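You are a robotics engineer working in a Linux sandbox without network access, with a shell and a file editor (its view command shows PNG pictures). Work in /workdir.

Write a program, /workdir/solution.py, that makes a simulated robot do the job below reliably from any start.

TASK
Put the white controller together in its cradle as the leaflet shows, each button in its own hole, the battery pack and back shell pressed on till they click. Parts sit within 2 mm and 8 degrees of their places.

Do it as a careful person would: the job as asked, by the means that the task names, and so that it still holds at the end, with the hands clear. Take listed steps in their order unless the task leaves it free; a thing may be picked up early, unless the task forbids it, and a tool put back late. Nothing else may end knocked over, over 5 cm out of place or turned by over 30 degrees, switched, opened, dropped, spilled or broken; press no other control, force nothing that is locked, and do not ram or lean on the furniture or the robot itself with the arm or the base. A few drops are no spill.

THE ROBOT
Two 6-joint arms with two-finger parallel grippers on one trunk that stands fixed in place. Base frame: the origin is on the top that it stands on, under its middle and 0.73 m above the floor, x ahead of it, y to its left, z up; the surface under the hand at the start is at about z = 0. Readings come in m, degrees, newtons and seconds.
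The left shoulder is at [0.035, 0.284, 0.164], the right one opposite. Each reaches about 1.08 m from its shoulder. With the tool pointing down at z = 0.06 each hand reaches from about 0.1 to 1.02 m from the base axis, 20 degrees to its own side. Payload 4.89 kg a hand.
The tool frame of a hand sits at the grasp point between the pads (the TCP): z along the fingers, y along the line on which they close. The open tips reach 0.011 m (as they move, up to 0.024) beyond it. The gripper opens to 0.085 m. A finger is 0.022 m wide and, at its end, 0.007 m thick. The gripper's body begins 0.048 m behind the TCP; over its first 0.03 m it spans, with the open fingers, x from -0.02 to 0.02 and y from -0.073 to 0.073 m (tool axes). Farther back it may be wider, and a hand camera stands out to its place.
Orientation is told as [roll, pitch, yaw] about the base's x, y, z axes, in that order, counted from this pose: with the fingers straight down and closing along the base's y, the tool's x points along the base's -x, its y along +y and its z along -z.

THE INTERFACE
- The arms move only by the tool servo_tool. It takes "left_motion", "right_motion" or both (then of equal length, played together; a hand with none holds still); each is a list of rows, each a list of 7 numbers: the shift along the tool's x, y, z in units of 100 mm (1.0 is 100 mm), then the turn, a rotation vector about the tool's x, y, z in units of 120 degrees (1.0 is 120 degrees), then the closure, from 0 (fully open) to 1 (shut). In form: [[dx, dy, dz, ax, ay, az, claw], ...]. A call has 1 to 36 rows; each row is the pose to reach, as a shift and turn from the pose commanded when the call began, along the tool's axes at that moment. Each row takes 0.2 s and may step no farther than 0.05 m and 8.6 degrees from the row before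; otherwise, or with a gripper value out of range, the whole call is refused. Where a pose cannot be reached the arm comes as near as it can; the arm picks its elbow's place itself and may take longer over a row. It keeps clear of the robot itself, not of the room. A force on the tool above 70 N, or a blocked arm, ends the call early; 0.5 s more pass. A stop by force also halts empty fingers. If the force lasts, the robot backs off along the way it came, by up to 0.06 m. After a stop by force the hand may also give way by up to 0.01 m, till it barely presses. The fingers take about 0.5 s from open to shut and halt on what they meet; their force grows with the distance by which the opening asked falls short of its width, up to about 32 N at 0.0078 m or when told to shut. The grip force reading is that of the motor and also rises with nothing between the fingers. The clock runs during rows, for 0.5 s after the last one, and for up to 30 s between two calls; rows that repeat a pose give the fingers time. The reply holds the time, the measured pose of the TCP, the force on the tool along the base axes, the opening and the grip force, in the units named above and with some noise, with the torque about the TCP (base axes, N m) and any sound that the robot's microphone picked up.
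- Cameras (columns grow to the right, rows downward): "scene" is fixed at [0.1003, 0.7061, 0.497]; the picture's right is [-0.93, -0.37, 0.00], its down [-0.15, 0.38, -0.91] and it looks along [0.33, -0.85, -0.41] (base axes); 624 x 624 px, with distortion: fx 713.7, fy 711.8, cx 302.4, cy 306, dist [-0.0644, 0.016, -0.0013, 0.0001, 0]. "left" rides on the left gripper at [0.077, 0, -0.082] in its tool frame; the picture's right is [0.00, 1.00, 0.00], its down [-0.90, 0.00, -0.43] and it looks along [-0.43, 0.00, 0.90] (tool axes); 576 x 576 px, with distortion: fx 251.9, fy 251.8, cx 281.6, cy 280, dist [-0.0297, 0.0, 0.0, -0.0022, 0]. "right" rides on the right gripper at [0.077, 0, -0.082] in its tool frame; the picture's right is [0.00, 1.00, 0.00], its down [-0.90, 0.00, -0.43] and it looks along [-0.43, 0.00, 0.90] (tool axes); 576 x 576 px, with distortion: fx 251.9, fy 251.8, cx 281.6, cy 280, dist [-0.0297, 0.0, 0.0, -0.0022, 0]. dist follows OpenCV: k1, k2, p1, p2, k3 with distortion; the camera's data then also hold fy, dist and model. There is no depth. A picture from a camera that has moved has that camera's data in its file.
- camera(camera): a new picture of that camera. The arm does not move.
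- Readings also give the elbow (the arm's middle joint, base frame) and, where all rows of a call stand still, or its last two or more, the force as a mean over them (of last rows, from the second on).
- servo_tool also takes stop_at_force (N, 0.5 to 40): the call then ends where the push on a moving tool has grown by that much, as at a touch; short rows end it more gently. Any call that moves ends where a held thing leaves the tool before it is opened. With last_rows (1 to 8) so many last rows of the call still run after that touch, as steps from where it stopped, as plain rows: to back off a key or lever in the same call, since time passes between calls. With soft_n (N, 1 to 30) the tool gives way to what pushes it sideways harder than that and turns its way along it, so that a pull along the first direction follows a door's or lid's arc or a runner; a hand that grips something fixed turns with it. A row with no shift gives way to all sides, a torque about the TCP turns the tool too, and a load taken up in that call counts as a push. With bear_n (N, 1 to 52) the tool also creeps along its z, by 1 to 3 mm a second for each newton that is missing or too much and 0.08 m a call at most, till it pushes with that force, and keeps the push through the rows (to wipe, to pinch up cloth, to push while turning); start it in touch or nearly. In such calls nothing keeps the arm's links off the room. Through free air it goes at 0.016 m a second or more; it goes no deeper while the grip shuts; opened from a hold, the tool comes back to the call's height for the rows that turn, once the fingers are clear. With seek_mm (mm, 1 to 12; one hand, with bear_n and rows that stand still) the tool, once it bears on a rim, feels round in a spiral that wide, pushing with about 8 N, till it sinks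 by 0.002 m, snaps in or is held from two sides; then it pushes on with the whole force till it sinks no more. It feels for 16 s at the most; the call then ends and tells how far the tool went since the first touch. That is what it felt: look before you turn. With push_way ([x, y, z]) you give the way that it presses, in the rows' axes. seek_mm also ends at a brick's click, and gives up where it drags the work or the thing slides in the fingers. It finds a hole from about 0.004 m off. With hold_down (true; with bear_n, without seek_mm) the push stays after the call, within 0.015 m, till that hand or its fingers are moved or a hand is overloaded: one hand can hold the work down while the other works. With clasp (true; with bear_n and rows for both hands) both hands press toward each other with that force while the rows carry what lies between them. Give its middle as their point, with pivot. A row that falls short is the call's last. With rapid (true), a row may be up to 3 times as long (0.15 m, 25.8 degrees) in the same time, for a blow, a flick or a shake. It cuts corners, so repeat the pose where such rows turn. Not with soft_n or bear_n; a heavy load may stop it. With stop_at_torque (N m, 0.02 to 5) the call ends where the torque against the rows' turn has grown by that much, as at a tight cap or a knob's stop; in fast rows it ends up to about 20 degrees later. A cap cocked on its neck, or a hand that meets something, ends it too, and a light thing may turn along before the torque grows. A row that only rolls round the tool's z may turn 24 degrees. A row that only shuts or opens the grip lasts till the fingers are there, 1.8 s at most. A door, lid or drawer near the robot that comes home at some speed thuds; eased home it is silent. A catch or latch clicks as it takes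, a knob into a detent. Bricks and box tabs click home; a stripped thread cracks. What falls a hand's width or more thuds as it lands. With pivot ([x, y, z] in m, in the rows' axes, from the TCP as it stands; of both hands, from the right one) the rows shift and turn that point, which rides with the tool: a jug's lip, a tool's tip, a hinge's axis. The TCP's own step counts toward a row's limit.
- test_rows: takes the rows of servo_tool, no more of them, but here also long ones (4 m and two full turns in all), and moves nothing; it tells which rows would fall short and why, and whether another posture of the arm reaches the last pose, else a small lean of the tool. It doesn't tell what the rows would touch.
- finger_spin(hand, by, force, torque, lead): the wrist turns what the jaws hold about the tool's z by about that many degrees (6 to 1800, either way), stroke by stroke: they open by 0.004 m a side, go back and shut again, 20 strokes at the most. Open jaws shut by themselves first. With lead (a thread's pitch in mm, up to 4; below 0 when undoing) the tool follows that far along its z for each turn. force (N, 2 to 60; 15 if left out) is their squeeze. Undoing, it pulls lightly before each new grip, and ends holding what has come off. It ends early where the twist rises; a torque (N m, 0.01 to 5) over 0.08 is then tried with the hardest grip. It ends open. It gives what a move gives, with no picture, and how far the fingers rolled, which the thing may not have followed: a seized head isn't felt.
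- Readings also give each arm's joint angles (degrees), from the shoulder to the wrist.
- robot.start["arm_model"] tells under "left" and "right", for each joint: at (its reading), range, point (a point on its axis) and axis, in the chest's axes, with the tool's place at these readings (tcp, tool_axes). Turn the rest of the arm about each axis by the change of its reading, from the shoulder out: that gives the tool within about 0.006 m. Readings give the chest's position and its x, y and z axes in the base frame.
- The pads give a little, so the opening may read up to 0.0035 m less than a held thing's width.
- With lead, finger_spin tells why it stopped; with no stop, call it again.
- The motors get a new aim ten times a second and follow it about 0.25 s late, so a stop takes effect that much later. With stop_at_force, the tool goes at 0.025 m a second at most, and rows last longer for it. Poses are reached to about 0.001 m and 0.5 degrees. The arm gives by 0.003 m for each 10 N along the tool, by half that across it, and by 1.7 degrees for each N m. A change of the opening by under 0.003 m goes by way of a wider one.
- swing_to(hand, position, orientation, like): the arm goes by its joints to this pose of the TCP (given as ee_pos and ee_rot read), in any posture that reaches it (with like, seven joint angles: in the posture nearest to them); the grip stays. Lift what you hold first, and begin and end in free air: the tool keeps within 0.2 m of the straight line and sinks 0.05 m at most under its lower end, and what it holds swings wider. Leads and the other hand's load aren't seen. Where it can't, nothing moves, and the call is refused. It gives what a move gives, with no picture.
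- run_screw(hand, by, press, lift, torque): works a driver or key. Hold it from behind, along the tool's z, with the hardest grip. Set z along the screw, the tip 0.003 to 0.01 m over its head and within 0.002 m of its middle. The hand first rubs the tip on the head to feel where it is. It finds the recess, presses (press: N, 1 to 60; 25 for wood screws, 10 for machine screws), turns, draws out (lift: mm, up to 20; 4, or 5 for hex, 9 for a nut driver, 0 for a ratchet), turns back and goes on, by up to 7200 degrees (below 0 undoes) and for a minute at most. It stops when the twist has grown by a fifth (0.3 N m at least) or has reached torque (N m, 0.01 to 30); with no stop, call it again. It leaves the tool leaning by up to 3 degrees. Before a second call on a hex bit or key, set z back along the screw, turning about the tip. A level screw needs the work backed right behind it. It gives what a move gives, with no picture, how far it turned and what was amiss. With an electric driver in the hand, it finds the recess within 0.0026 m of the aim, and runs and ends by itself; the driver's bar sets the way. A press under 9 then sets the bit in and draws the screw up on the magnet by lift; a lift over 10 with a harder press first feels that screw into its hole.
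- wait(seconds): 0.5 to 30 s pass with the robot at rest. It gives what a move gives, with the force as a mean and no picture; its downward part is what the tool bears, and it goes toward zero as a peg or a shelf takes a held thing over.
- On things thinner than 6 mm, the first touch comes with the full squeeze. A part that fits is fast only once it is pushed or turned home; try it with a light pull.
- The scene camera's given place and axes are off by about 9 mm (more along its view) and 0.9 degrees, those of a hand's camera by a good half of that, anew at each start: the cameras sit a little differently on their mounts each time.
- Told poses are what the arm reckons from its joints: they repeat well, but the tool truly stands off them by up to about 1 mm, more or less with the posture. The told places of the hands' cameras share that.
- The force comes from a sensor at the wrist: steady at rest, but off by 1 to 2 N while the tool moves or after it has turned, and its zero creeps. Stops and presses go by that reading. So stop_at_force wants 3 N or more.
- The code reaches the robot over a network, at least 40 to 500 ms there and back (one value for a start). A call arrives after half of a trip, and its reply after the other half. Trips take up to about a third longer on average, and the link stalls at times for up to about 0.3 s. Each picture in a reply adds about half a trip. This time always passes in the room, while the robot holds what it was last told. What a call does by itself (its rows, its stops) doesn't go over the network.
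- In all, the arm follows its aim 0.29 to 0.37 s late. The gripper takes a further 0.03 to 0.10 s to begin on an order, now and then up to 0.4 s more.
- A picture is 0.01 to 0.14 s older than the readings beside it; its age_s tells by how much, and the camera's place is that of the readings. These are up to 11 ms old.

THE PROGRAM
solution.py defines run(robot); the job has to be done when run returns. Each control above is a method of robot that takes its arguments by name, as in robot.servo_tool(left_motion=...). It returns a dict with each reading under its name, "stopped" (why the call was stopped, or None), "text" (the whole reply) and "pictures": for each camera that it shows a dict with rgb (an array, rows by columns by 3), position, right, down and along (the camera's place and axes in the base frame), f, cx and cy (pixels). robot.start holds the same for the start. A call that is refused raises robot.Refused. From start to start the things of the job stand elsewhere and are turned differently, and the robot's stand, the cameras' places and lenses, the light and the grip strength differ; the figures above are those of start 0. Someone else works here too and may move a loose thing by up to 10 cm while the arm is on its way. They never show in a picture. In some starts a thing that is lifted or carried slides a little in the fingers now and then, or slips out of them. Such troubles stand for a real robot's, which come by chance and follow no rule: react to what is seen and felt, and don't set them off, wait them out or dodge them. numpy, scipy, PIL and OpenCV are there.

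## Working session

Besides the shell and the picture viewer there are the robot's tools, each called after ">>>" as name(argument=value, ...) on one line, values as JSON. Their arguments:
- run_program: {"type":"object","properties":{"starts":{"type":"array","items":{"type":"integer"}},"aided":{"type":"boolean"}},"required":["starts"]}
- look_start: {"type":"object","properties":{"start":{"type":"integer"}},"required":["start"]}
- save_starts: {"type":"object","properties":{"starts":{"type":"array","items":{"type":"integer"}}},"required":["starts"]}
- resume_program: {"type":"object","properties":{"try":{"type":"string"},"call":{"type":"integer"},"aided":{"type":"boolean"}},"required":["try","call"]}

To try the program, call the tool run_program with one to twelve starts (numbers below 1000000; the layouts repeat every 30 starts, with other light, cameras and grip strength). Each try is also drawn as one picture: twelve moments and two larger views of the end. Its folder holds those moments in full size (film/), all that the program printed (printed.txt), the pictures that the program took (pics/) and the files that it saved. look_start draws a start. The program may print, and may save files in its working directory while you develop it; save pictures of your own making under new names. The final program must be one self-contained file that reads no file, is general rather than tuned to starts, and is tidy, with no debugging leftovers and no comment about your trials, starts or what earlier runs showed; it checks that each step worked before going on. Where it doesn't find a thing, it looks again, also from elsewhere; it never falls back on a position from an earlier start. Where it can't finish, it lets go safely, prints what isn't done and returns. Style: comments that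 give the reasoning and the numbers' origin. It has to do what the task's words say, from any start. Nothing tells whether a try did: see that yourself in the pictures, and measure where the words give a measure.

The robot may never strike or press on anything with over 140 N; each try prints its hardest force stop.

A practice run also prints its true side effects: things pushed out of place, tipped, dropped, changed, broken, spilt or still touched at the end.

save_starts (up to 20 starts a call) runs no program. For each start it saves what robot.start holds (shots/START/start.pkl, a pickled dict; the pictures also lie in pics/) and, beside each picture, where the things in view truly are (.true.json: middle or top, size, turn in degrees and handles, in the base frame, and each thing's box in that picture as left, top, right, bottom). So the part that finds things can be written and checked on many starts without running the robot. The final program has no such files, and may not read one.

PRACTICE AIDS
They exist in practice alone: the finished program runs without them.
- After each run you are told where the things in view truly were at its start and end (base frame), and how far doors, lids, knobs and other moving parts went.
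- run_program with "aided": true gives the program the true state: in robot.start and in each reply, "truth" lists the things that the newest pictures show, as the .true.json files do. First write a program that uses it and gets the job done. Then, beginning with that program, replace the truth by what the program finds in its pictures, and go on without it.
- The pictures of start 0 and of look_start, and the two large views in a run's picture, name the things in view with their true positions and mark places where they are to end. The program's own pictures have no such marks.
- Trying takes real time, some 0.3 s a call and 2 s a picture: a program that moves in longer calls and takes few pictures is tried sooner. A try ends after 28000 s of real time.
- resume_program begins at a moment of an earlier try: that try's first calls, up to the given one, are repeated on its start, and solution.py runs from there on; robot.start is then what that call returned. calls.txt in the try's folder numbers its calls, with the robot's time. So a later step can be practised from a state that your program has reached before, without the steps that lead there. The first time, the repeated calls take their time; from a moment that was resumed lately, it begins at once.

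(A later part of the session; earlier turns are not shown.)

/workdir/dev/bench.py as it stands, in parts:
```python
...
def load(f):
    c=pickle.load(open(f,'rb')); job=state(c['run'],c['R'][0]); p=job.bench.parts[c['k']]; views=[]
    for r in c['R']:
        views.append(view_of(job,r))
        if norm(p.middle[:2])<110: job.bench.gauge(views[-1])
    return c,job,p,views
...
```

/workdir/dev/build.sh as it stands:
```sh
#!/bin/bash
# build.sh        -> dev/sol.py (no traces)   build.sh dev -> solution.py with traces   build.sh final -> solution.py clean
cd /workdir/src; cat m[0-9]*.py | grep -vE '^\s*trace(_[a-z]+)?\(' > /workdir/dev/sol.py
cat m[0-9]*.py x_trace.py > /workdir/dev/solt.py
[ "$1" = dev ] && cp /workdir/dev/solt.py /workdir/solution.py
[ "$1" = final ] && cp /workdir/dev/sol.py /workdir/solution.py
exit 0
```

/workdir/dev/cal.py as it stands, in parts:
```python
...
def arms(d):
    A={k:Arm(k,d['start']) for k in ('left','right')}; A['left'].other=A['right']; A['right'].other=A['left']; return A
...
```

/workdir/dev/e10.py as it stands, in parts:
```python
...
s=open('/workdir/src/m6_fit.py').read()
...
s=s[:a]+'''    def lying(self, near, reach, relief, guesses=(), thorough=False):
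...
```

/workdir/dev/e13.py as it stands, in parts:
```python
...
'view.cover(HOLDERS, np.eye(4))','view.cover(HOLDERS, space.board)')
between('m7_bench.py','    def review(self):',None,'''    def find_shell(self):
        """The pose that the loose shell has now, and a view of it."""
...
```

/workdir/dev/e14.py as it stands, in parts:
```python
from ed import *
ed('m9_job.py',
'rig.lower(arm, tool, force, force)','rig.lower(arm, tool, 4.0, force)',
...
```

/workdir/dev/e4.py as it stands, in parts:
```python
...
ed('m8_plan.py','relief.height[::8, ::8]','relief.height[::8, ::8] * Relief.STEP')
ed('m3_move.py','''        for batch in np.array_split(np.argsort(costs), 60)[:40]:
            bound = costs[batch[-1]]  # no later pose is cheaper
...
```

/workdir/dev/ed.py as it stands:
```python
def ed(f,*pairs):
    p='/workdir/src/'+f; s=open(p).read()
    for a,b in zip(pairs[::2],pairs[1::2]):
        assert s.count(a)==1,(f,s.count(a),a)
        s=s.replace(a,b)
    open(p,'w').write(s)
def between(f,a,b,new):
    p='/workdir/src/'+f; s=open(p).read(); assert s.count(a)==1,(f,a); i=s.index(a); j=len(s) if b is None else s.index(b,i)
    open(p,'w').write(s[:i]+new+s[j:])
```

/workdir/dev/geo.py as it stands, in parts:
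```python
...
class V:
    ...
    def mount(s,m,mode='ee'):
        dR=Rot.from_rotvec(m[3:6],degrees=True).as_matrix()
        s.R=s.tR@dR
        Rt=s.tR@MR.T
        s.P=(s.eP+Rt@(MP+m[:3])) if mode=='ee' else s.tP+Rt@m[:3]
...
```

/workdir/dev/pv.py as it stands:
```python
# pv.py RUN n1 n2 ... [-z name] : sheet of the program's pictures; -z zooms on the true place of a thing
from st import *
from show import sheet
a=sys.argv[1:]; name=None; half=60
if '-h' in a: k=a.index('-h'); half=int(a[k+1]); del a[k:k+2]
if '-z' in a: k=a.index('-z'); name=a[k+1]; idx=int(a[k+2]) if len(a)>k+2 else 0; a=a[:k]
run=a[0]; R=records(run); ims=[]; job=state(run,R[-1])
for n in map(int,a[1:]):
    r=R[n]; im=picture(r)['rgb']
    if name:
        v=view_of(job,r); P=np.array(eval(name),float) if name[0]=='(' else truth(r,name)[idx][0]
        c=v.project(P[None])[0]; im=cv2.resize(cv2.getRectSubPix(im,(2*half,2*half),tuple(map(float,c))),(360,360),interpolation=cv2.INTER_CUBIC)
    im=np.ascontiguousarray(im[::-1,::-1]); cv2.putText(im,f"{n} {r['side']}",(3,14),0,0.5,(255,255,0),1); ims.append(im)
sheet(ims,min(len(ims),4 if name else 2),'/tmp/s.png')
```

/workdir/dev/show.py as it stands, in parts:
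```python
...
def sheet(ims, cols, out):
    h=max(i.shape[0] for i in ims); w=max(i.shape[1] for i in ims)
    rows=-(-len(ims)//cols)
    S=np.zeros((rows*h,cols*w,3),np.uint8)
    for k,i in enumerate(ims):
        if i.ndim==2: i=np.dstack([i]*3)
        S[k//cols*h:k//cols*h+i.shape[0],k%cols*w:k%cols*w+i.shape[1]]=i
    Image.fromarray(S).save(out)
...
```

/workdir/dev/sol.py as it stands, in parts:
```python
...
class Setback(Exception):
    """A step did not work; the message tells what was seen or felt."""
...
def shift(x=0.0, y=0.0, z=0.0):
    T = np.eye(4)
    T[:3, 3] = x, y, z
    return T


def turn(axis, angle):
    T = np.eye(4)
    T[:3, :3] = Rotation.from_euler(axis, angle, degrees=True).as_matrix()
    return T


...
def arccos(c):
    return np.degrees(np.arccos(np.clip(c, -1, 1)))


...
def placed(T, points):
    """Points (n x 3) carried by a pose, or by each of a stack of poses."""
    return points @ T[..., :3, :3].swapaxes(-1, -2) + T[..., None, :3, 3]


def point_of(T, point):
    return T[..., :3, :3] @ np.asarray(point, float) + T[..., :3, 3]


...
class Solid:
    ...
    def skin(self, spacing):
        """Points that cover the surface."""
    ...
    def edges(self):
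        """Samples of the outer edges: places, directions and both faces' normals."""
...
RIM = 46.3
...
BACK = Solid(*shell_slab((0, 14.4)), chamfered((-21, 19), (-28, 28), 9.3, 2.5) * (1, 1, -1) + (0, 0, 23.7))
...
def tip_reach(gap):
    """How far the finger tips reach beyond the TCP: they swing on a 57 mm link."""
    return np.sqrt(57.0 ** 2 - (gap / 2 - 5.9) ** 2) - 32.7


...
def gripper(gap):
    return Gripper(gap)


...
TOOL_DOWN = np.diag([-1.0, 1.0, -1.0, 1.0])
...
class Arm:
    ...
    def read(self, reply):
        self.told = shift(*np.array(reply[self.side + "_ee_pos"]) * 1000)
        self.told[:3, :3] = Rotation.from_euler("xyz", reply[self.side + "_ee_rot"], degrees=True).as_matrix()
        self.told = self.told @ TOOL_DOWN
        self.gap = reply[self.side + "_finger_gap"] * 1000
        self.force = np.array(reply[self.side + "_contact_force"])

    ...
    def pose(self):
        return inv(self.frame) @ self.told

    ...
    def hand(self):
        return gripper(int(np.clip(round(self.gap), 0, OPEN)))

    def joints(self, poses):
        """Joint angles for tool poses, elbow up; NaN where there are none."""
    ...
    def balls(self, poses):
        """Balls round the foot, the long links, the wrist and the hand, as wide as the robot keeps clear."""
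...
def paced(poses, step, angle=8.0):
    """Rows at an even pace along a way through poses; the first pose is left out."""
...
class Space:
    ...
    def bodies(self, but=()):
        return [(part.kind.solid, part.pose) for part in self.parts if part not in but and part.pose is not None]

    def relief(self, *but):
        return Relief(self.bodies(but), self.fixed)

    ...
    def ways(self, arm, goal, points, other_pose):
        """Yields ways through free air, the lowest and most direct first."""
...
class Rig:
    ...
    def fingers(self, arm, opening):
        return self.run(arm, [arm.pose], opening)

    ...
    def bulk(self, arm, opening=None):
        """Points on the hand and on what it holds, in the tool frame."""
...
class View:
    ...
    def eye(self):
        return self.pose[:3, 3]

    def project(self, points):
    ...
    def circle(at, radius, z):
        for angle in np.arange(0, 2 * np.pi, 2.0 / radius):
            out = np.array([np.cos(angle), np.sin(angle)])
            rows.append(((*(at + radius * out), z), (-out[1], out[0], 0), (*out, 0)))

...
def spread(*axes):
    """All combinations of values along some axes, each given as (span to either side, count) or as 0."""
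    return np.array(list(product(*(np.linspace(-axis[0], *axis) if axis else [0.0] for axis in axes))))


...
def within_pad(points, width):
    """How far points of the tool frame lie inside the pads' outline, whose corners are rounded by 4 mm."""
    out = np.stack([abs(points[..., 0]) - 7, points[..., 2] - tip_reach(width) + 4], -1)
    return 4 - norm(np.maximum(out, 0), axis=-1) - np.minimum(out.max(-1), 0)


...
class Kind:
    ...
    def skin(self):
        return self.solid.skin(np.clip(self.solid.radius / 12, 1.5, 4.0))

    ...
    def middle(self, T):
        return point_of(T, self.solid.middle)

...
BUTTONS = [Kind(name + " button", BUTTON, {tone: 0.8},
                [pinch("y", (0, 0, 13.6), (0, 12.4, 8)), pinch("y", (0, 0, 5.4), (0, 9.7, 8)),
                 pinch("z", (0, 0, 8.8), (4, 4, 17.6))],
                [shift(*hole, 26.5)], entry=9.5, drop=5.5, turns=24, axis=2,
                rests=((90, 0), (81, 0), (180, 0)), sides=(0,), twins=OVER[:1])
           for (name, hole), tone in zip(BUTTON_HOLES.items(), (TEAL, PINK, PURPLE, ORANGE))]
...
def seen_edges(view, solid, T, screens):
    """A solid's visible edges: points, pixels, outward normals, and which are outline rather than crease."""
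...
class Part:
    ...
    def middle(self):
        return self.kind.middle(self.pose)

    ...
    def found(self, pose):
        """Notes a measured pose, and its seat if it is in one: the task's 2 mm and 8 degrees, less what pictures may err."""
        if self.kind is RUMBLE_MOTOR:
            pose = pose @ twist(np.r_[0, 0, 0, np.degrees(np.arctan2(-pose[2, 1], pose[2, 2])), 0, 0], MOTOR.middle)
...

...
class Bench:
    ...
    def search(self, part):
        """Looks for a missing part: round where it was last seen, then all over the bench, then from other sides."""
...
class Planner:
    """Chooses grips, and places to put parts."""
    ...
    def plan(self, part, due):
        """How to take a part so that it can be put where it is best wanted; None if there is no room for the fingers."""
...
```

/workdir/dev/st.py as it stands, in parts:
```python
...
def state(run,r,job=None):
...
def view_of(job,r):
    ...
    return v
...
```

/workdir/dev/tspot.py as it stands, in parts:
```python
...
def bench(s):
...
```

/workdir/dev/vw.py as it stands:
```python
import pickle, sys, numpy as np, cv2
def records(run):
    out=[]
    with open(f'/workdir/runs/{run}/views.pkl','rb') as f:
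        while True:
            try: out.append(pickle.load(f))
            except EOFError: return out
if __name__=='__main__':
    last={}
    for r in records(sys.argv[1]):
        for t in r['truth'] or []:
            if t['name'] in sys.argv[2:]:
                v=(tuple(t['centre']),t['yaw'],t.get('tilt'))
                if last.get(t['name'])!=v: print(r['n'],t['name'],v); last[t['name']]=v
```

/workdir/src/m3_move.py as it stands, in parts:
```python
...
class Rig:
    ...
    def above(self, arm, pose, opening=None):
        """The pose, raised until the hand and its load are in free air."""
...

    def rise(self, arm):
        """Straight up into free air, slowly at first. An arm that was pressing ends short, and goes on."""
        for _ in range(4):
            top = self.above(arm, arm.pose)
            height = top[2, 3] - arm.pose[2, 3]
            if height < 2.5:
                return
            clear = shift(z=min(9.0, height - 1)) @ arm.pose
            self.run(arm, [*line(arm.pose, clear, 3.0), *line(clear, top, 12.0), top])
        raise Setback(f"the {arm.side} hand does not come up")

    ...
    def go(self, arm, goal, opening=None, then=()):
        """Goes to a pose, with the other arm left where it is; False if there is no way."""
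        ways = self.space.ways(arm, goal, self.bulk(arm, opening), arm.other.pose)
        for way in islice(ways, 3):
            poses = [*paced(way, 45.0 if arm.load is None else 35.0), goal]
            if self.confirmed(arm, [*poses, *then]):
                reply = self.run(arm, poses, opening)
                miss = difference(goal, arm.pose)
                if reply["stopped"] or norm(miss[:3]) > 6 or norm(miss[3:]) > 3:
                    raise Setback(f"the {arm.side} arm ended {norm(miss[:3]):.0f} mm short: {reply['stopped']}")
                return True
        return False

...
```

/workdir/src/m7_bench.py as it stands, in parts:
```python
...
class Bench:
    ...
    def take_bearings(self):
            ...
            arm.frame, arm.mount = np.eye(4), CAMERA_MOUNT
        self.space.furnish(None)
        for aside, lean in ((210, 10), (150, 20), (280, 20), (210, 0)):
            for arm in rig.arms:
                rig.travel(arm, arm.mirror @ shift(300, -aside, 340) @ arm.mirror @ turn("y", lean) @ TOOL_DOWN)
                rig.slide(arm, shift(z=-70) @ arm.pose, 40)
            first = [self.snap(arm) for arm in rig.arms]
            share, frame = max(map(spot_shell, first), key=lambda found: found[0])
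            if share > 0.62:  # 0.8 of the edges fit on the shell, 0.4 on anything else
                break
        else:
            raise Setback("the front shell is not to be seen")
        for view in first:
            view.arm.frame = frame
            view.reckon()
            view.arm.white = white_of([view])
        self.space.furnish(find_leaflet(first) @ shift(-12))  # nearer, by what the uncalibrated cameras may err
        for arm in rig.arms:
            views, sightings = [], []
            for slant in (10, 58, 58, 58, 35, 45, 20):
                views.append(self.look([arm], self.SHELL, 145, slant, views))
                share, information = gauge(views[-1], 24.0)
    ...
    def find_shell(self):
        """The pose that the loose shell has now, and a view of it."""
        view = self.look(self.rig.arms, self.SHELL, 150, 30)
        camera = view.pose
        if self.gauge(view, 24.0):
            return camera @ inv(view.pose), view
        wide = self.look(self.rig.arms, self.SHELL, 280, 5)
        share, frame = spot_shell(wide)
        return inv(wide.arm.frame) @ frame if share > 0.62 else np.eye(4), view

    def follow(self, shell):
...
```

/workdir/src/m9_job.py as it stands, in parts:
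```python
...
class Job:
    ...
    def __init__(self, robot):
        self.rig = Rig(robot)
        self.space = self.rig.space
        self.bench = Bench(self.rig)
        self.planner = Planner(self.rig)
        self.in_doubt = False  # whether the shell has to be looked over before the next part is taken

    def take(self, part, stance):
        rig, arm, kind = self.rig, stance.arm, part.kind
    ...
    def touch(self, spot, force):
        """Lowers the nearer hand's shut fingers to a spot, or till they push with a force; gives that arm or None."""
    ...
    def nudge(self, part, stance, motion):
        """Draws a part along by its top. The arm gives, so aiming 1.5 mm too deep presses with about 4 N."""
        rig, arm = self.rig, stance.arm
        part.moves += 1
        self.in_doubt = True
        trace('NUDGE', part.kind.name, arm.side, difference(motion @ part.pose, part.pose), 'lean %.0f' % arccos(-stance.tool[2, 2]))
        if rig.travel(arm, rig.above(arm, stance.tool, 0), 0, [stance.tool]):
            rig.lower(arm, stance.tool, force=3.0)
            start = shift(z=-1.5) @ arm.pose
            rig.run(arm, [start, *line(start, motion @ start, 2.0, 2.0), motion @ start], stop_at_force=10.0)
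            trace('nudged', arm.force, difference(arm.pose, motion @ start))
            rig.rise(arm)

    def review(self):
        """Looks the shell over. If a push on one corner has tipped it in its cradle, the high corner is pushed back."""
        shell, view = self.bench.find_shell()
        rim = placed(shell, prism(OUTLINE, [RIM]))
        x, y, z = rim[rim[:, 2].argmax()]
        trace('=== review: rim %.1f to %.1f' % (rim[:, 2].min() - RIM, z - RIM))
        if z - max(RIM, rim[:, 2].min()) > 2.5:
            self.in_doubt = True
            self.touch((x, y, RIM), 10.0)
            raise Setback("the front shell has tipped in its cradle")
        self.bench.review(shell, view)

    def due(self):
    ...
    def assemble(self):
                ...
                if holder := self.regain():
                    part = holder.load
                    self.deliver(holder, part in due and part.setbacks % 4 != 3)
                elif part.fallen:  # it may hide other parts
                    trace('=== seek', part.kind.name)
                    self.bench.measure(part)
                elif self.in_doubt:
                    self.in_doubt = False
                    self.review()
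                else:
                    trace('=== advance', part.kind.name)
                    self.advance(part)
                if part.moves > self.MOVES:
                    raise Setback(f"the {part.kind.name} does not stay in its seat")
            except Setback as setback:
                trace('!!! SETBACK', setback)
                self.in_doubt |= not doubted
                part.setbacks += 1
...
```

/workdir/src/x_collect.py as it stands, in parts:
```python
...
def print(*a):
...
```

```bash
cd /workdir/dev; awk '/pic 243 /,/pic 253 /' ../runs/018_start31/log.txt | grep -v "JUDGE" | cut -c1-170 | head -50; echo; awk '/pic 226 /,/pic 236 /' ../runs/018_start41/log.txt | grep -v "JUDGE" | cut -c1-170 | head -50
```

```text
1542/1865   pic 243 right
1542/1865 gauged right 0.81 [-0.54  0.61  0.26]
1545/1868   pic 244 right
1545/1868 gauged right 0.83 [-0.11  0.68  0.33]
1545/1873 measured 2 score 0.92 rival 0.82 agree 1.00 shoulder key [ 45.9 -47.8  47.1] tilt 23 yaw -96 TRUE err [-0.2 -0.   0.8] tilt 22 yaw -96.0
1551/1878   pic 245 right
1551/1878 gauged right 0.93 [-0.52  0.72  0.1 ]
1551/1878 === review: rim -0.3 to 0.1
1561/1887   pic 246 left
1561/1887 gauged left 0.99 [-0.41  0.9   0.2 ]
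1561/1887 check score 0.86 doubt 0.20 agree 1.00 pink button [-2.3 45.8 35.8] tilt 3 yaw -91 TRUE err [-0.4  0.6  0.6] tilt 1 yaw -59.0
1561/1887 check score 0.83 doubt 0.19 agree 0.78 orange button [23.8 46.2 35.8] tilt 1 yaw -88 TRUE err [-0.3  0.   0.5] tilt 1 yaw -91.0
1561/1887 check score 1.01 doubt 0.15 agree 1.00 thumb stick [-12.3 -20.   31. ] tilt 1 yaw -90 TRUE err [-0.4 -0.2  0.8] tilt 0 yaw -90.0
1561/1887 check score 1.05 doubt 0.13 agree 1.00 thumb stick [-11.7  19.8  31. ] tilt 1 yaw -91 TRUE err [-0.8  0.6  0.7] tilt 0 yaw -50.0
1561/1887 check score 0.97 doubt 0.14 agree 1.00 cross pad [ 11.1 -46.1  35.8] tilt 0 yaw -90 TRUE err [-0.  -0.2  0.5] tilt 0 yaw 91.0
1561/1887 === advance shoulder key
1566/1894   pic 247 right
1566/1894 gauged right 0.97 [-0.32  0.45 -0.12]
1570/1898   pic 248 right
1570/1898 gauged right 0.95 [-0.51  0.65  0.08]
1570/1900 measured 2 score 0.86 rival 0.81 agree 0.87 shoulder key [ 45.9 -47.9  47.1] tilt 23 yaw -96 TRUE err [-0.2 -0.1  0.8] tilt 22 yaw -96.0
1570/1901 plan right w 9 costs 3.3 0.2 0.3 open 21 21 lean 23 0 seat 1
1574/1906   pic 249 right
1574/1906 recheck score 0.15 agree 0.00 [ 0.85 -1.78]
1574/1906 !!! SETBACK the shoulder key no longer lies as it did
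1576/1909   pic 250 right
1576/1909 gauged right 0.27 [ 4.88 18.12  4.59]
1578/1912   pic 251 right
1578/1913 === review: rim 0.0 to 0.0
1585/1918   pic 252 left
1585/1919 gauged left 0.18 [ 1.76  2.24 -5.25]
1585/1919 check score 0.19 doubt 0.44 agree 0.00 pink button [-2.  46.  35.3] tilt 0 yaw -90 TRUE err [ 8.9 21.8 -5. ] tilt 6 yaw -50.0
1585/1919 check score 0.20 doubt 0.49 agree 0.01 orange button [25.9 48.3 34.3] tilt 3 yaw -90 TRUE err [11.9 19.1 -4. ] tilt 6 yaw -79.0
1585/1919 check score 0.18 doubt 0.32 agree 0.37 thumb stick [-12.  -20.   30.3] tilt 0 yaw -90 TRUE err [  4.9 -17.2  -5.9] tilt 5 yaw -34.0
1585/1919 check score 0.21 doubt 0.26 agree 0.19 thumb stick [-12.1  17.3  30.9] tilt 3 yaw -90 TRUE err [ 4.8 20.1 -5.4] tilt 5 yaw -34.0
1585/1920 check score 0.22 doubt 0.24 agree 0.49 cross pad [  9.4 -45.7  38.8] tilt 1 yaw -90 TRUE err [-9.7 17.1  1.5] tilt 5 yaw 100.0
1585/1920 === advance pink button
1589/1925   pic 253 left

1382/1797   pic 226 right
1382/1797 gauged right 0.98 [-0.36 -0.13  0.22]
1382/1797 === review: rim -0.2 to -0.2
1388/1804   pic 227 left
1388/1804 gauged left 0.99 [-0.74  0.    0.12]
1388/1804 check score 0.85 doubt 0.25 agree 0.90 teal button [11.1 59.2 35.8] tilt 0 yaw -89 TRUE err [-0.6  0.4  0.3] tilt 1 yaw 0.0
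1388/1804 check score 0.88 doubt 0.25 agree 0.67 orange button [24.4 46.1 35.7] tilt 1 yaw -91 TRUE err [-0.3  0.3  0.1] tilt 1 yaw -113.0
1388/1804 check score 1.07 doubt 0.13 agree 0.92 thumb stick [-12.1  20.1  31. ] tilt 1 yaw -90 TRUE err [0.3 0.3 0.4] tilt 0 yaw 22.0
1388/1804 === advance cross pad
1393/1810   pic 228 right
1393/1810 gauged right 0.84 [-0.56  0.05  0.26]
1397/1813   pic 229 right
1397/1814 gauged right 0.96 [-0.5  -0.03  0.02]
1397/1815 measured 2 score 0.67 rival 0.61 agree 1.00 cross pad [  4.8 -34.8  44.1] tilt 0 yaw 3 TRUE err [0.2 0.4 0.6] tilt 0 yaw -178.0
1397/1816 plan right w 12 costs 0.6 0.7 0.3 open 24 24 lean 0 0 seat 0
1401/1823   pic 230 right
1401/1823 recheck score 0.35 agree 1.00 [ 0.78 -0.71]
1401/1823 !!! SETBACK the cross pad no longer lies as it did
1402/1825   pic 231 right
1402/1826 gauged right 0.40 [  2.16 -24.73   1.76]
1405/1828   pic 232 right
1405/1828 === review: rim 0.0 to 0.0
1411/1834   pic 233 left
1411/1834 gauged left 0.20 [-1.82  4.27  4.  ]
1411/1834 check score 0.13 doubt 0.51 agree 0.00 teal button [13.3 57.9 35.3] tilt 1 yaw -90 TRUE err [  9.5 -31.9  -4.3] tilt 3 yaw 2.0
1411/1834 check score 0.25 doubt 0.43 agree 0.00 orange button [24.9 47.8 33.4] tilt 2 yaw -90 TRUE err [  8.1 -29.   -5.1] tilt 3 yaw -112.0
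1411/1834 check score 0.18 doubt 0.30 agree 0.55 thumb stick [-12.   20.   30.4] tilt 0 yaw -90 TRUE err [ 3.4 10.1 -4.2] tilt 4 yaw -56.0
1411/1834 === advance teal button
1414/1840   pic 234 left
1414/1840 gauged left 0.21 [ 0.43 -0.15  0.44]
1419/1845   pic 235 left
1419/1845 gauged left 0.20 [ 0.32 -0.76 -0.98]
1419/1847 measured 2 score 0.26 rival 0.26 agree 1.00 teal button [16.2 73.4 22.3] tilt 43 yaw 15 TRUE err [ 12.4 -16.4 -17.2] tilt 3 yaw 2.0
1425/1853   pic 236 left
```

```bash
cd /workdir/dev; awk '$0 ~ /15[67][0-9]\.[0-9]/' ../runs/018_start31/calls.txt | cut -c1-220 | tail -14; grep -h "no longer lies" ../runs/01[5678]*/log.txt | wc -l;  grep "no longer lies" ../runs/01[5678]*/log.txt | cut -c1-120 | head -20; python pv.py 018_start31 248 249 250 251 -h 170 -z "(-10,0,40)"; cp /tmp/s.png /tmp/a.png;  python pv.py 018_start41 229 230 231 232 -h 170 -z "(-10,0,40)"; python -c "
import cv2,numpy as np
cv2.imwrite('/tmp/s.png',np.vstack([cv2.imread('/tmp/a.png'),cv2.imread('/tmp/s.png')]))"
```

```text
812 1560.6 s servo_tool
813 1560.7 s camera
814 1564.1 s servo_tool
815 1566.3 s servo_tool
816 1566.4 s camera
817 1569.9 s servo_tool
818 1570.0 s camera
819 1574.0 s servo_tool
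820 1574.1 s camera
821 1576.1 s servo_tool
822 1576.2 s camera
823 1578.4 s servo_tool
824 1578.5 s camera
9
../runs/015_start5/log.txt: 674/1924 !!! SETBACK the shoulder key no longer lies as it did
../runs/016_start11/log.txt: 443/ 645 !!! SETBACK the shoulder key no longer lies as it did
../runs/016_start12/log.txt: 506/ 765 !!! SETBACK the shoulder key no longer lies as it did
../runs/017_start18/log.txt: 298/ 482 !!! SETBACK the pink button no longer lies as it did
../runs/018_start31/log.txt:1574/1906 !!! SETBACK the shoulder key no longer lies as it did
../runs/018_start31/log.txt:1808/2201 !!! SETBACK the orange button no longer lies as it did
../runs/018_start41/log.txt:1401/1823 !!! SETBACK the cross pad no longer lies as it did
../runs/018_start41/log.txt:2215/2953 !!! SETBACK the orange button no longer lies as it did
../runs/018_start41/log.txt:2215/2953 !!! GIVEN UP the orange button no longer lies as it did
```

View /tmp/s.png

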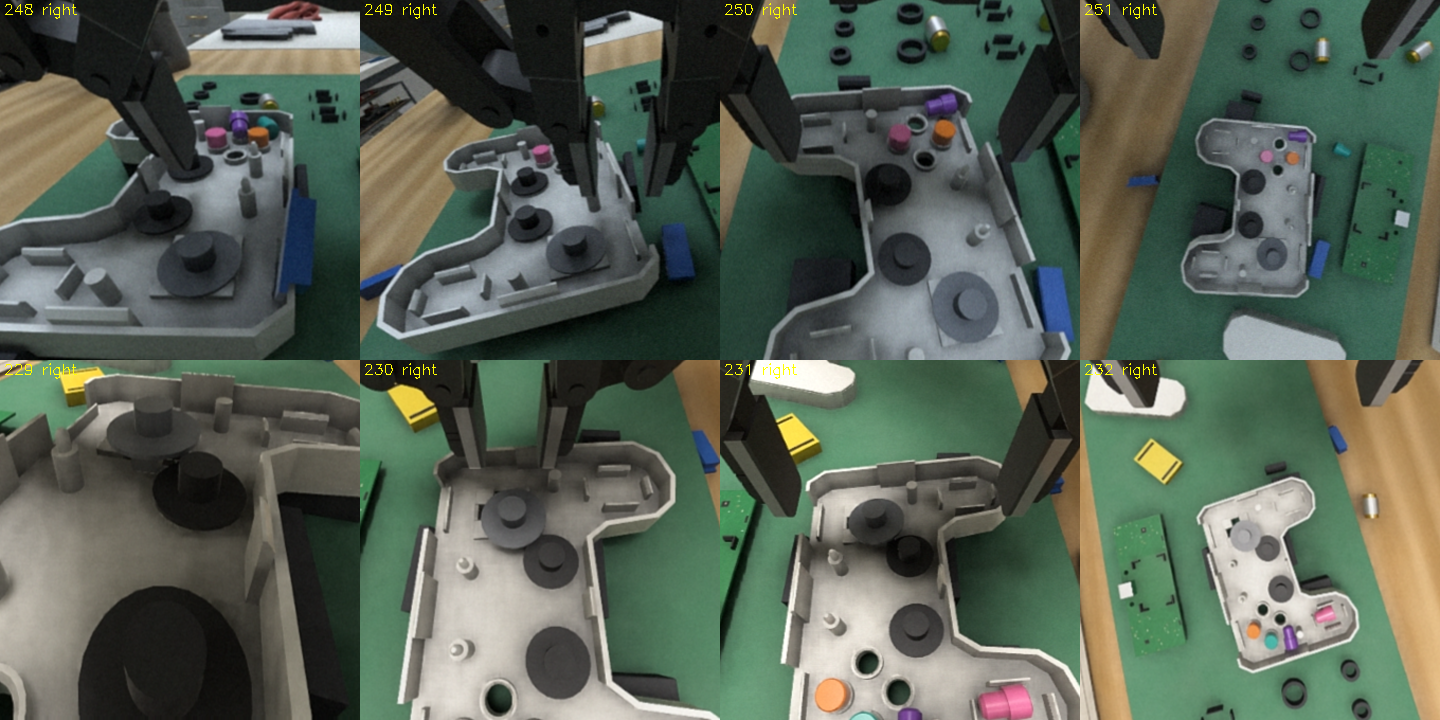

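```bash
cd /workdir/dev; cat > t37.py <<'EOF'
from st import *
for run,n in (('018_start31',248),('018_start41',229)):
    R=records(run); job=state(run,R[n+1]); a=job.rig.arms[1]; goal=a.pose; g1=a.gap
    job=state(run,R[n],job); print(run,'tcp',a.pose[:3,3],'z',a.pose[:3,2],'x',a.pose[:3,0],'cam',point_of(a.pose,a.mount[:3,3]),'->',goal[:3,3],goal[:3,2],goal[:3,0], a.joints(a.pose),a.joints(goal))
    way=next(job.space.ways(a,goal,job.rig.bulk(a,g1),a.other.pose))
    for T in [a.pose,*paced(way,45.)]:
        P=placed(T,a.hand.body.corners); k=P[:,2].argmin(); B=np.concatenate(a.balls(T)[2:]); j=(B[:,2]-B[:,3]).argmin()
        print('  low',P[k].round(),a.hand.body.corners[k].round(),'ball',j,B[j].round())
EOF
python t37.py; ls ../runs/018_start41/film | head -20
```

```text
018_start31 tcp [ 46.01 -11.97  68.83] z [-0.    0.41 -0.91] x [ 0.   -0.91 -0.41] cam [  44.71 -108.55  112.37] -> [ 49.98 -55.97  84.13] [-0.16  0.35 -0.92] [-0.11 -0.94 -0.33] [ 28.04   6.22 137.81 155.79  68.7  -59.96] [ 21.49   1.23 134.08 134.    67.65 -64.13]
  low [120. -37.  87.] [ 16. -74. -27.] ball 19 [ 91. -17.  80.  26.]
  low [122. -60.  88.] [ 16. -74. -27.] ball 19 [ 94. -39.  83.  26.]
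  low [125. -84.  90.] [ 16. -74. -27.] ball 19 [ 96. -62.  87.  26.]
018_start41 tcp [ 14.26 -67.2   71.18] z [ 0.16 -0.56 -0.81] x [-0.21  0.78 -0.59] cam [-15.23  35.93  87.48] -> [  4.91 -35.51  82.48] [ 0. -0. -1.] [-0.05  1.   -0.  ] [ 48.06  18.42 113.85 110.97 119.61 128.82] [ 36.52   6.59 125.3  131.92  90.14 123.72]
  low [-33.  52.  71.] [103. -15. -75.] ball 19 [-31. -72.  81.  26.]
  low [-66. -51.  87.] [ 16. -74. -27.] ball 19 [-33. -65.  83.  26.]
  low [-67. -43.  92.] [ 16. -74. -27.] ball 19 [-35. -58.  85.  26.]
  low [-68. -36.  97.] [ 16. -74. -27.] ball 19 [-37. -51.  88.  26.]
  low [-69. -29. 103.] [ 16. -74. -27.] ball 19 [-38. -44.  91.  26.]
  low [-69. -23. 109.] [ 16. -74. -27.] ball 19 [-40. -38.  94.  26.]
00_0s.png
01_55s.png
02_145s.png
03_242s.png
04_375s.png
05_579s.png
06_796s.png
07_1042s.png
08_1289s.png
09_1589s.png
10_1972s.png
11_2310s.png
```

```bash
cd /workdir/dev; cat > e15.py <<'EOF'
from ed import *
ed('m3_move.py',
'''    def rise(self, arm):
''','''    def rise(self, arm, opening=None):
''',
'''            top = self.above(arm, arm.pose)
''','''            top = self.above(arm, arm.pose, opening)
''',
'''        ways = self.space.ways(''','''        if opening is not None:  # the tips reach 13 mm farther as they shut, and they are quicker than the arm
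            self.rise(arm, opening)
        ways = self.space.ways(''')
ed('m7_bench.py',
'''        return inv(wide.arm.frame) @ frame if share > 0.62 else np.eye(4), view
''','''        if share > 0.62:
            return inv(wide.arm.frame) @ frame, view
        if any(solid is BACK and norm(T[:2, 3]) < 100 for solid, T in self.space.bodies()):  # that hides it
            return np.eye(4), view
        raise Setback("the front shell is not to be seen in its cradle")
''')
ed('m9_job.py',
'''            self.in_doubt = True
            self.touch((x, y, RIM), 10.0)
''','''            self.touch((x, y, RIM), 10.0)
''',
'''        self.bench.review(shell, view)
''','''        self.in_doubt = False
        self.bench.review(shell, view)
''',
'''                    self.in_doubt = False
                    self.review()
''','''                    self.review()
''')
EOF
python e15.py; ./build.sh; for f in ../runs/01[3456]*/log.txt; do grep -H -A14 "has left the fingers" $f | grep -E "has left|measured" | head -2 | cut -c9-150; done
```

```text
014_start0/log.txt: 870/1394 !!! SETBACK the back shell has left the fingers
014_start1/log.txt:1314/1874 !!! SETBACK the back shell has left the fingers
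014_start8/log.txt: 118/ 267 !!! SETBACK the teal button has left the fingers
014_start8/log.txt- 137/ 299 measured 2 score 0.71 rival 0.52 agree 0.64 teal button [-167.3  -59.4    6.7] tilt 90 yaw 162 TRUE err [-0.1 -0.
014_start9/log.txt: 376/ 663 !!! SETBACK the rumble motor has left the fingers
014_start9/log.txt- 377/ 664   HEARD stopped in row 1 (left hand): the held thing left the tool; the commanded pose is now the measured one
015_start12/log.txt: 999/2310 !!! SETBACK the back shell has left the fingers
015_start13/log.txt: 921/2222 !!! SETBACK the circuit board has left the fingers
016_start11/log.txt: 587/ 824 !!! SETBACK the rumble motor has left the fingers
016_start13/log.txt: 788/1096 !!! SETBACK the circuit board has left the fingers
016_start13/log.txt- 795/1106 measured 2 score 0.62 rival 0.57 agree 1.00 circuit board [121.7   0.2  29.3] tilt 0 yaw -90 TRUE err [-0.3 -0.2
016_start2/log.txt: 561/ 717 !!! SETBACK the thumb stick has left the fingers
016_start2/log.txt- 580/ 738 measured 2 score 0.76 rival 0.25 agree 0.96 thumb stick [ -24.7 -300.2   25.6] tilt 77 yaw -21 TRUE err [-0.7  0.
016_start3/log.txt: 551/ 789 !!! SETBACK the rumble motor has left the fingers
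016_start3/log.txt- 569/ 827 measured 2 score 0.57 rival 0.28 agree 0.63 rumble motor [-135.7  154.6    9.1] tilt 0 yaw -69 TRUE err [ 0.2 -0.
```

```bash
cd /workdir/dev; cat > t38.py <<'EOF'
from st import *
from show import sheet
c=[]
for run in ('018_start30','018_start37','018_start47'):
    R=records(run); job=state(run,R[20])
    for r in R[20:]:
        state(run,r,job); a=job.rig.arms[r['side']=='right']; e=point_of(inv(a.other.pose)@a.pose,a.mount[:3,3])-(0,0,20)
        if norm(e)<220: c.append((norm(e)+2*abs(e[1]),run,r,e))
c.sort(key=lambda x:x[0]); ims=[]
for _,run,r,e in c[:3]:
    job=state(run,r); v=view_of(job,r); o=v.arm.other; print(run,r['n'],e,o.gap)
    cx,cy=v.project(point_of(o.pose,(0,0,8))[None])[0].round().astype(int); h=45; z=6
    im=cv2.resize(cv2.getRectSubPix(v.rgb.astype(np.uint8),(2*h+1,2*h+1),(int(cx),int(cy))),None,fx=z,fy=z,interpolation=cv2.INTER_CUBIC); im2=im.copy()
    for px in seen_edges.__wrapped__(v,o.hand.fingers,o.pose,[])[1] if hasattr(seen_edges,'__wrapped__') else v.project(placed(o.pose,o.hand.fingers.edges[0])): cv2.circle(im2,((px-(cx-h,cy-h)+.5)*z).round().astype(int).tolist(),1,(255,0,0),-1)
    ims+=[im[::-1,::-1],im2[::-1,::-1]]
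sheet(ims[::2]+ims[1::2],3,'/tmp/s.png')
EOF
python t38.py
```

```text
018_start37 183 [-56.81 -22.27 -55.86] 85.3
018_start37 181 [-68.28 -21.49 -50.93] 85.3
018_start37 127 [-107.64    1.13  -87.  ] 12.5
```

View /tmp/s.png

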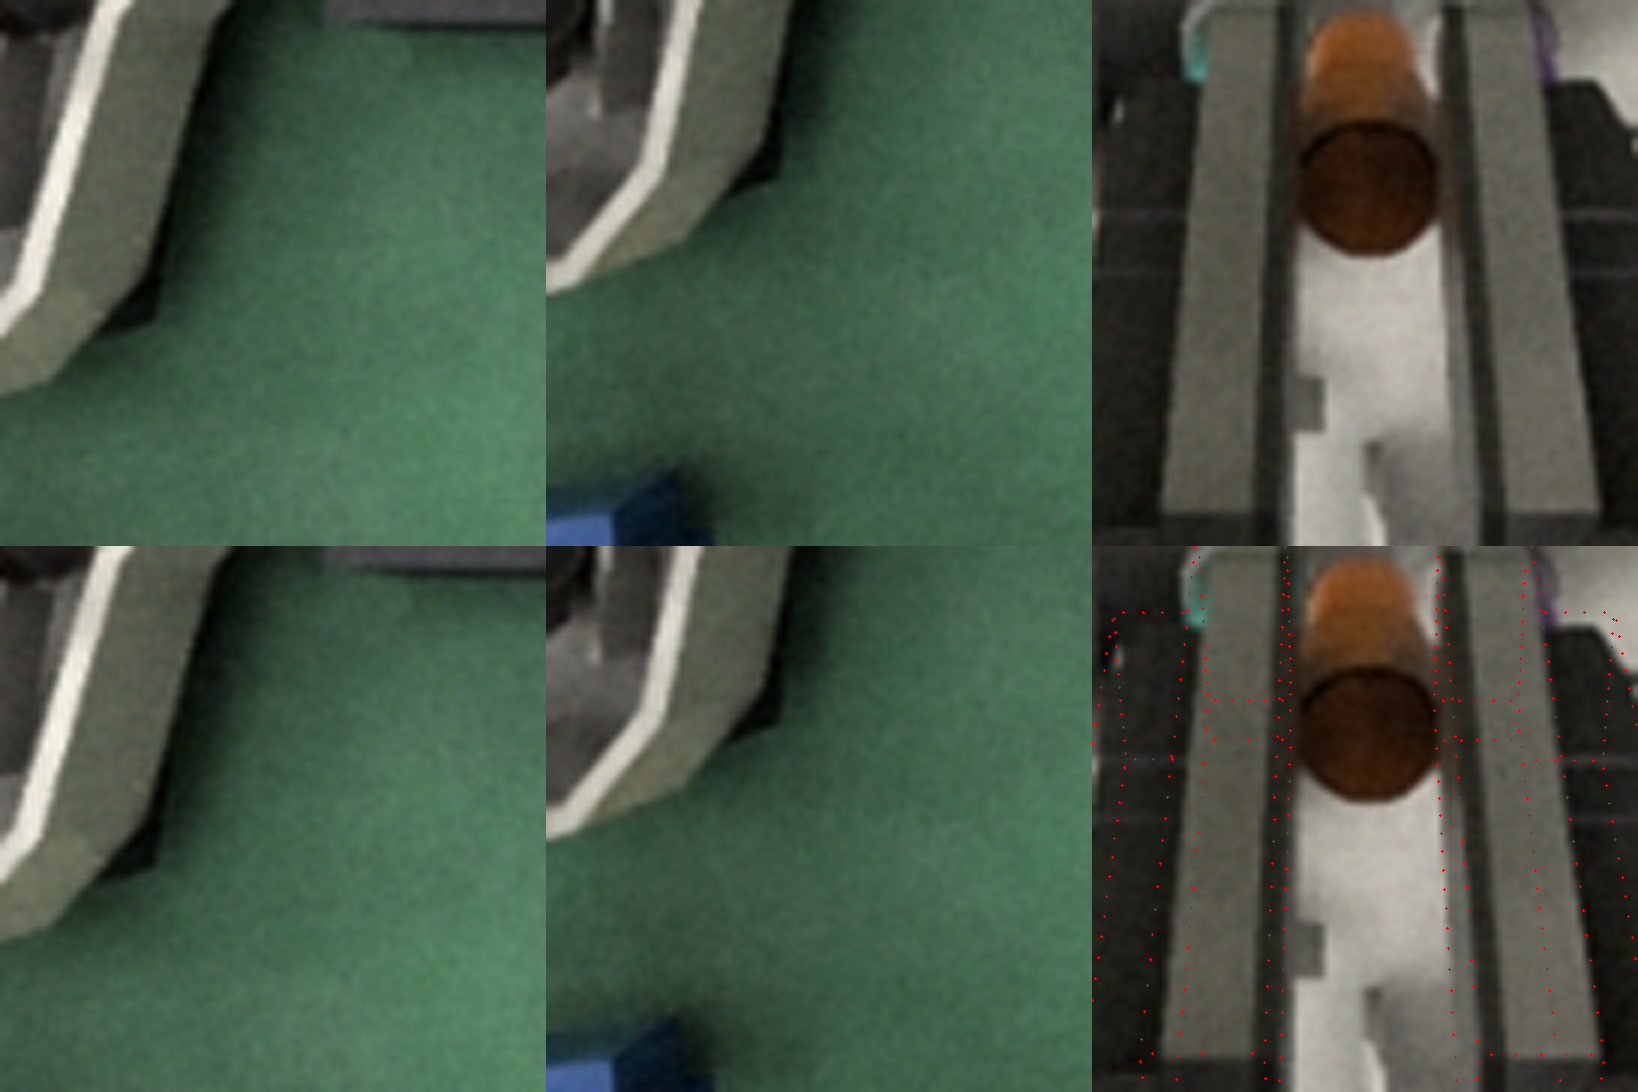

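```bash
cd /workdir/dev; cat > mkstuck.py <<'EOF'
from st import *
import re,glob
out=[]
for d in sorted(glob.glob('/workdir/runs/01[789]_*')+glob.glob('/workdir/runs/02*')):
    run=d.split('/')[-1]; R=records(run); L=open(d+'/log.txt').read().split('\n'); seen=set()
    for i,l in enumerate(L):
        m=re.search(r'NUDGE (\w+ \w+)|SETBACK there is no room to take the (\w+ \w+)|SNATCH (\w+ \w+)',l)
        if not m: continue
        name=m.group(1) or m.group(2) or m.group(3); n=next((int(x.split()[-2]) for x in L[i:] if ' pic ' in x),None)
        if n is None: continue
        job=state(run,R[n]); 
        for k,p in enumerate(job.bench.parts):
            if p.kind.name==name and p.pose is not None and p.seat is None and norm(p.middle[:2])<110 and k not in seen:
                seen.add(k); r=dict(R[n]); r['pic']=None; out.append((run,r,k))
pickle.dump(out,open('/workdir/dev/stuck.pkl','wb')); print(len(out))
EOF
python mkstuck.py; cat > t39.py <<'EOF'
from st import *
def snatch(P,part,minhold=1.9,fits=((2.0,0.5),(1.0,0.0),(0.5,-1.0)),under=0.3):
    kind=part.kind; relief=P.space.relief(part); skin=placed(part.pose,kind.solid.skin(1.0)); res=[]
    for yaw,roll,swing in spread((82.5,12),(20,3),(45,7)):
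        F=shift(*part.middle)@turn('z',yaw)@turn('x',roll)@turn('y',swing)@TOOL_DOWN; s=placed(inv(F),skin)
        lo,hi=s[:,1].min(),s[:,1].max(); w=hi-lo
        offs=spread((12,7),0,(6,13))+(0,(lo+hi)/2,-tip_reach(w))
        ends=[s[s[:,1]<lo+.15],s[s[:,1]>hi-.15]]
        hold=np.min([np.quantile(within_pad(e[None]-offs[:,None],w),0.7,axis=1) for e in ends],0)
        skew=np.degrees(np.arctan2(norm((ends[0].mean(0)-ends[1].mean(0))[[0,2]]),w))
        ks=np.flatnonzero(hold>minhold)
        if not len(ks): continue
        tools=np.array([F@shift(*o) for o in offs[ks]])
        for f,(gap,margin) in enumerate(fits):
            room=np.min([relief.room(tools,gripper(round(x)).finger_points,margin) for x in (w+2*gap,w)],0)
            for k in np.flatnonzero(room>under): res.append((f,-hold[ks[k]],yaw,roll,swing,w,skew))
    return res
for run,r,k in pickle.load(open('stuck.pkl','rb')):
    job=state(run,r); p=job.bench.parts[k]
    for q in job.bench.parts:
        if q is not p and q.astray: q.pose=None
    p.found(p.pose); t=time.time(); old=job.planner.plan(p,True); res=snatch(job.planner,p,1.0)
    print(run[2:],p.kind.name[:8],p.middle.round(),'t%.0f'%arccos(p.pose[2,2]),'OLD' if old else '',' | '.join('f%d h%.1f y%.0f r%.0f s%.0f w%.0f k%.0f'%min(x for x in res if x[0]==f) for f in range(3) if any(x[0]==f for x in res)))
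EOF
timeout 500 python t39.py
```

```text
20
7_start14 purple b [17. 70. 39.] t81  
7_start17 pink but [-19.  37.  39.] t90  f0 h-3.1 y52 r0 s0 w14 k29 | f1 h-4.5 y38 r0 s0 w17 k32 | f2 h-5.4 y38 r0 s0 w17 k32
7_start7 teal but [-8. 57. 39.] t90  f0 h-1.7 y-52 r0 s0 w20 k12 | f1 h-2.3 y-52 r0 s-15 w20 k12 | f2 h-3.2 y-38 r0 s-15 w18 k6
7_start7 circuit  [65. -1. 37.] t45 OLD 
8_start30 teal but [26. 63. 39.] t90  f2 h-2.4 y82 r0 s0 w16 k37
8_start30 pink but [-27.  42.  39.] t90  f2 h-2.5 y52 r0 s45 w20 k11
8_start30 shoulder [ 33. -30.  40.] t37  f2 h-3.1 y22 r0 s-15 w34 k15
8_start30 rumble m [-48.  58.  44.] t15 OLD f2 h-5.3 y52 r0 s-30 w31 k1
8_start31 teal but [22. 65. 39.] t81  f2 h-2.3 y-68 r0 s45 w13 k6
8_start31 purple b [ 9. 61. 42.] t74 OLD f0 h-1.6 y-82 r0 s-30 w13 k16 | f1 h-3.1 y-82 r0 s-30 w13 k16 | f2 h-3.5 y-82 r-20 s-15 w13 k26
8_start37 pink but [-1. 63. 39.] t90  
8_start38 teal but [30. 67. 39.] t90  f2 h-2.7 y-68 r0 s0 w20 k8
8_start38 pink but [-17.  47.  39.] t90  f2 h-2.6 y68 r0 s0 w18 k23
8_start38 purple b [-5. 63. 39.] t90  
8_start38 orange b [13. 59. 43.] t85 OLD f0 h-7.0 y82 r0 s0 w13 k15 | f1 h-7.0 y82 r0 s0 w13 k15 | f2 h-7.0 y82 r0 s0 w13 k15
8_start38 shoulder [ 32. -56.  39.] t50  f2 h-3.2 y8 r0 s-30 w36 k13
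8_start41 pink but [-56.  62.  43.] t127  f2 h-4.3 y68 r0 s-30 w17 k29
8_start41 purple b [-2. 63. 39.] t91  
8_start47 pink but [-6. 63. 39.] t89  
8_start47 orange b [27. 61. 39.] t81  f2 h-1.5 y-8 r0 s0 w20 k9/workdir/dev/sol.py:281: RuntimeWarning: invalid value encountered in sqrt
  return np.sqrt(57.0 ** 2 - (gap / 2 - 5.9) ** 2) - 32.7
```

```bash
cd /workdir/dev; cat > t40.py <<'EOF'
from st import *
from multiprocessing import Pool
def diag(kind,a,price=3):
    F=turn('x',a); c=placed(inv(F),kind.solid.corners); lo,hi=c[c[:,1].argmin()],c[c[:,1].argmax()]
    return F@shift(*(lo+hi)/2), np.array([0,hi[1]-lo[1],0]), price
F0=Planner.FITS; base=list(BUTTONS[0].pinches)
def one(c):
    run,r,k=c; job=state(run,r); p=job.bench.parts[k]; out=[]
    for q in job.bench.parts:
        if q is not p and q.astray: q.pose=None
    p.found(p.pose)
    for fits,dg in ((F0,0),((*F0,Planner.GRAZING),0),(F0,1),((*F0,Planner.GRAZING),1)):
        Planner.FITS=fits
        if p.kind in BUTTONS:
            p.kind.pinches=base+[diag(p.kind,a) for a in (20,40,60,75)]*dg; p.kind.__dict__.pop('grips',None)
        t=time.time(); s=job.planner.plan(p,True); out.append('w%.0f c%.0f'%(s.width,s.cost) if s else '-')
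    return run[2:],p.kind.name[:8],p.middle.round(),out,round(time.time()-t)
with Pool(2) as P:
    for x in P.imap(one,pickle.load(open('stuck.pkl','rb'))): print(*x)
EOF
timeout 550 python t40.py
```

```text
7_start14 purple b [17. 70. 39.] ['-', '-', '-', '-'] 5
7_start17 pink but [-19.  37.  39.] ['-', 'w18 c8', 'w16 c9', 'w18 c8'] 14
7_start7 teal but [-8. 57. 39.] ['-', 'w18 c8', 'w20 c11', 'w18 c8'] 14
7_start7 circuit  [65. -1. 37.] ['w14 c17', 'w14 c17', 'w14 c17', 'w14 c17'] 1
8_start30 teal but [26. 63. 39.] ['-', '-', '-', '-'] 5
8_start30 pink but [-27.  42.  39.] ['-', 'w18 c7', '-', 'w18 c7'] 14
8_start30 shoulder [ 33. -30.  40.] ['-', 'w29 c9', '-', 'w29 c9'] 1
8_start30 rumble m [-48.  58.  44.] ['w27 c9', 'w27 c9', 'w27 c9', 'w27 c9'] 1
8_start31 teal but [22. 65. 39.] ['-', 'w12 c12', '-', 'w12 c12'] 20
8_start31 purple b [ 9. 61. 42.] ['w12 c11', 'w12 c9', 'w12 c11', 'w12 c9'] 9
8_start37 pink but [-1. 63. 39.] ['-', '-', '-', '-'] 5
8_start38 teal but [30. 67. 39.] ['-', 'w18 c8', '-', 'w18 c8'] 17
8_start38 pink but [-17.  47.  39.] ['-', '-', '-', 'w19 c19'] 29
8_start38 purple b [-5. 63. 39.] ['-', '-', '-', '-'] 5
8_start38 orange b [13. 59. 43.] ['w12 c7', 'w12 c7', 'w12 c7', 'w12 c7'] 10
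8_start38 shoulder [ 32. -56.  39.] ['-', 'w35 c9', '-', 'w35 c9'] 1
8_start41 pink but [-56.  62.  43.] ['-', 'w10 c16', '-', 'w16 c13'] 27
8_start41 purple b [-2. 63. 39.] ['-', '-', '-', '-'] 5
8_start47 pink but [-6. 63. 39.] ['-', '-', '-', '-'] 5
8_start47 orange b [27. 61. 39.] ['-', '-', '-', '-'] 5
```

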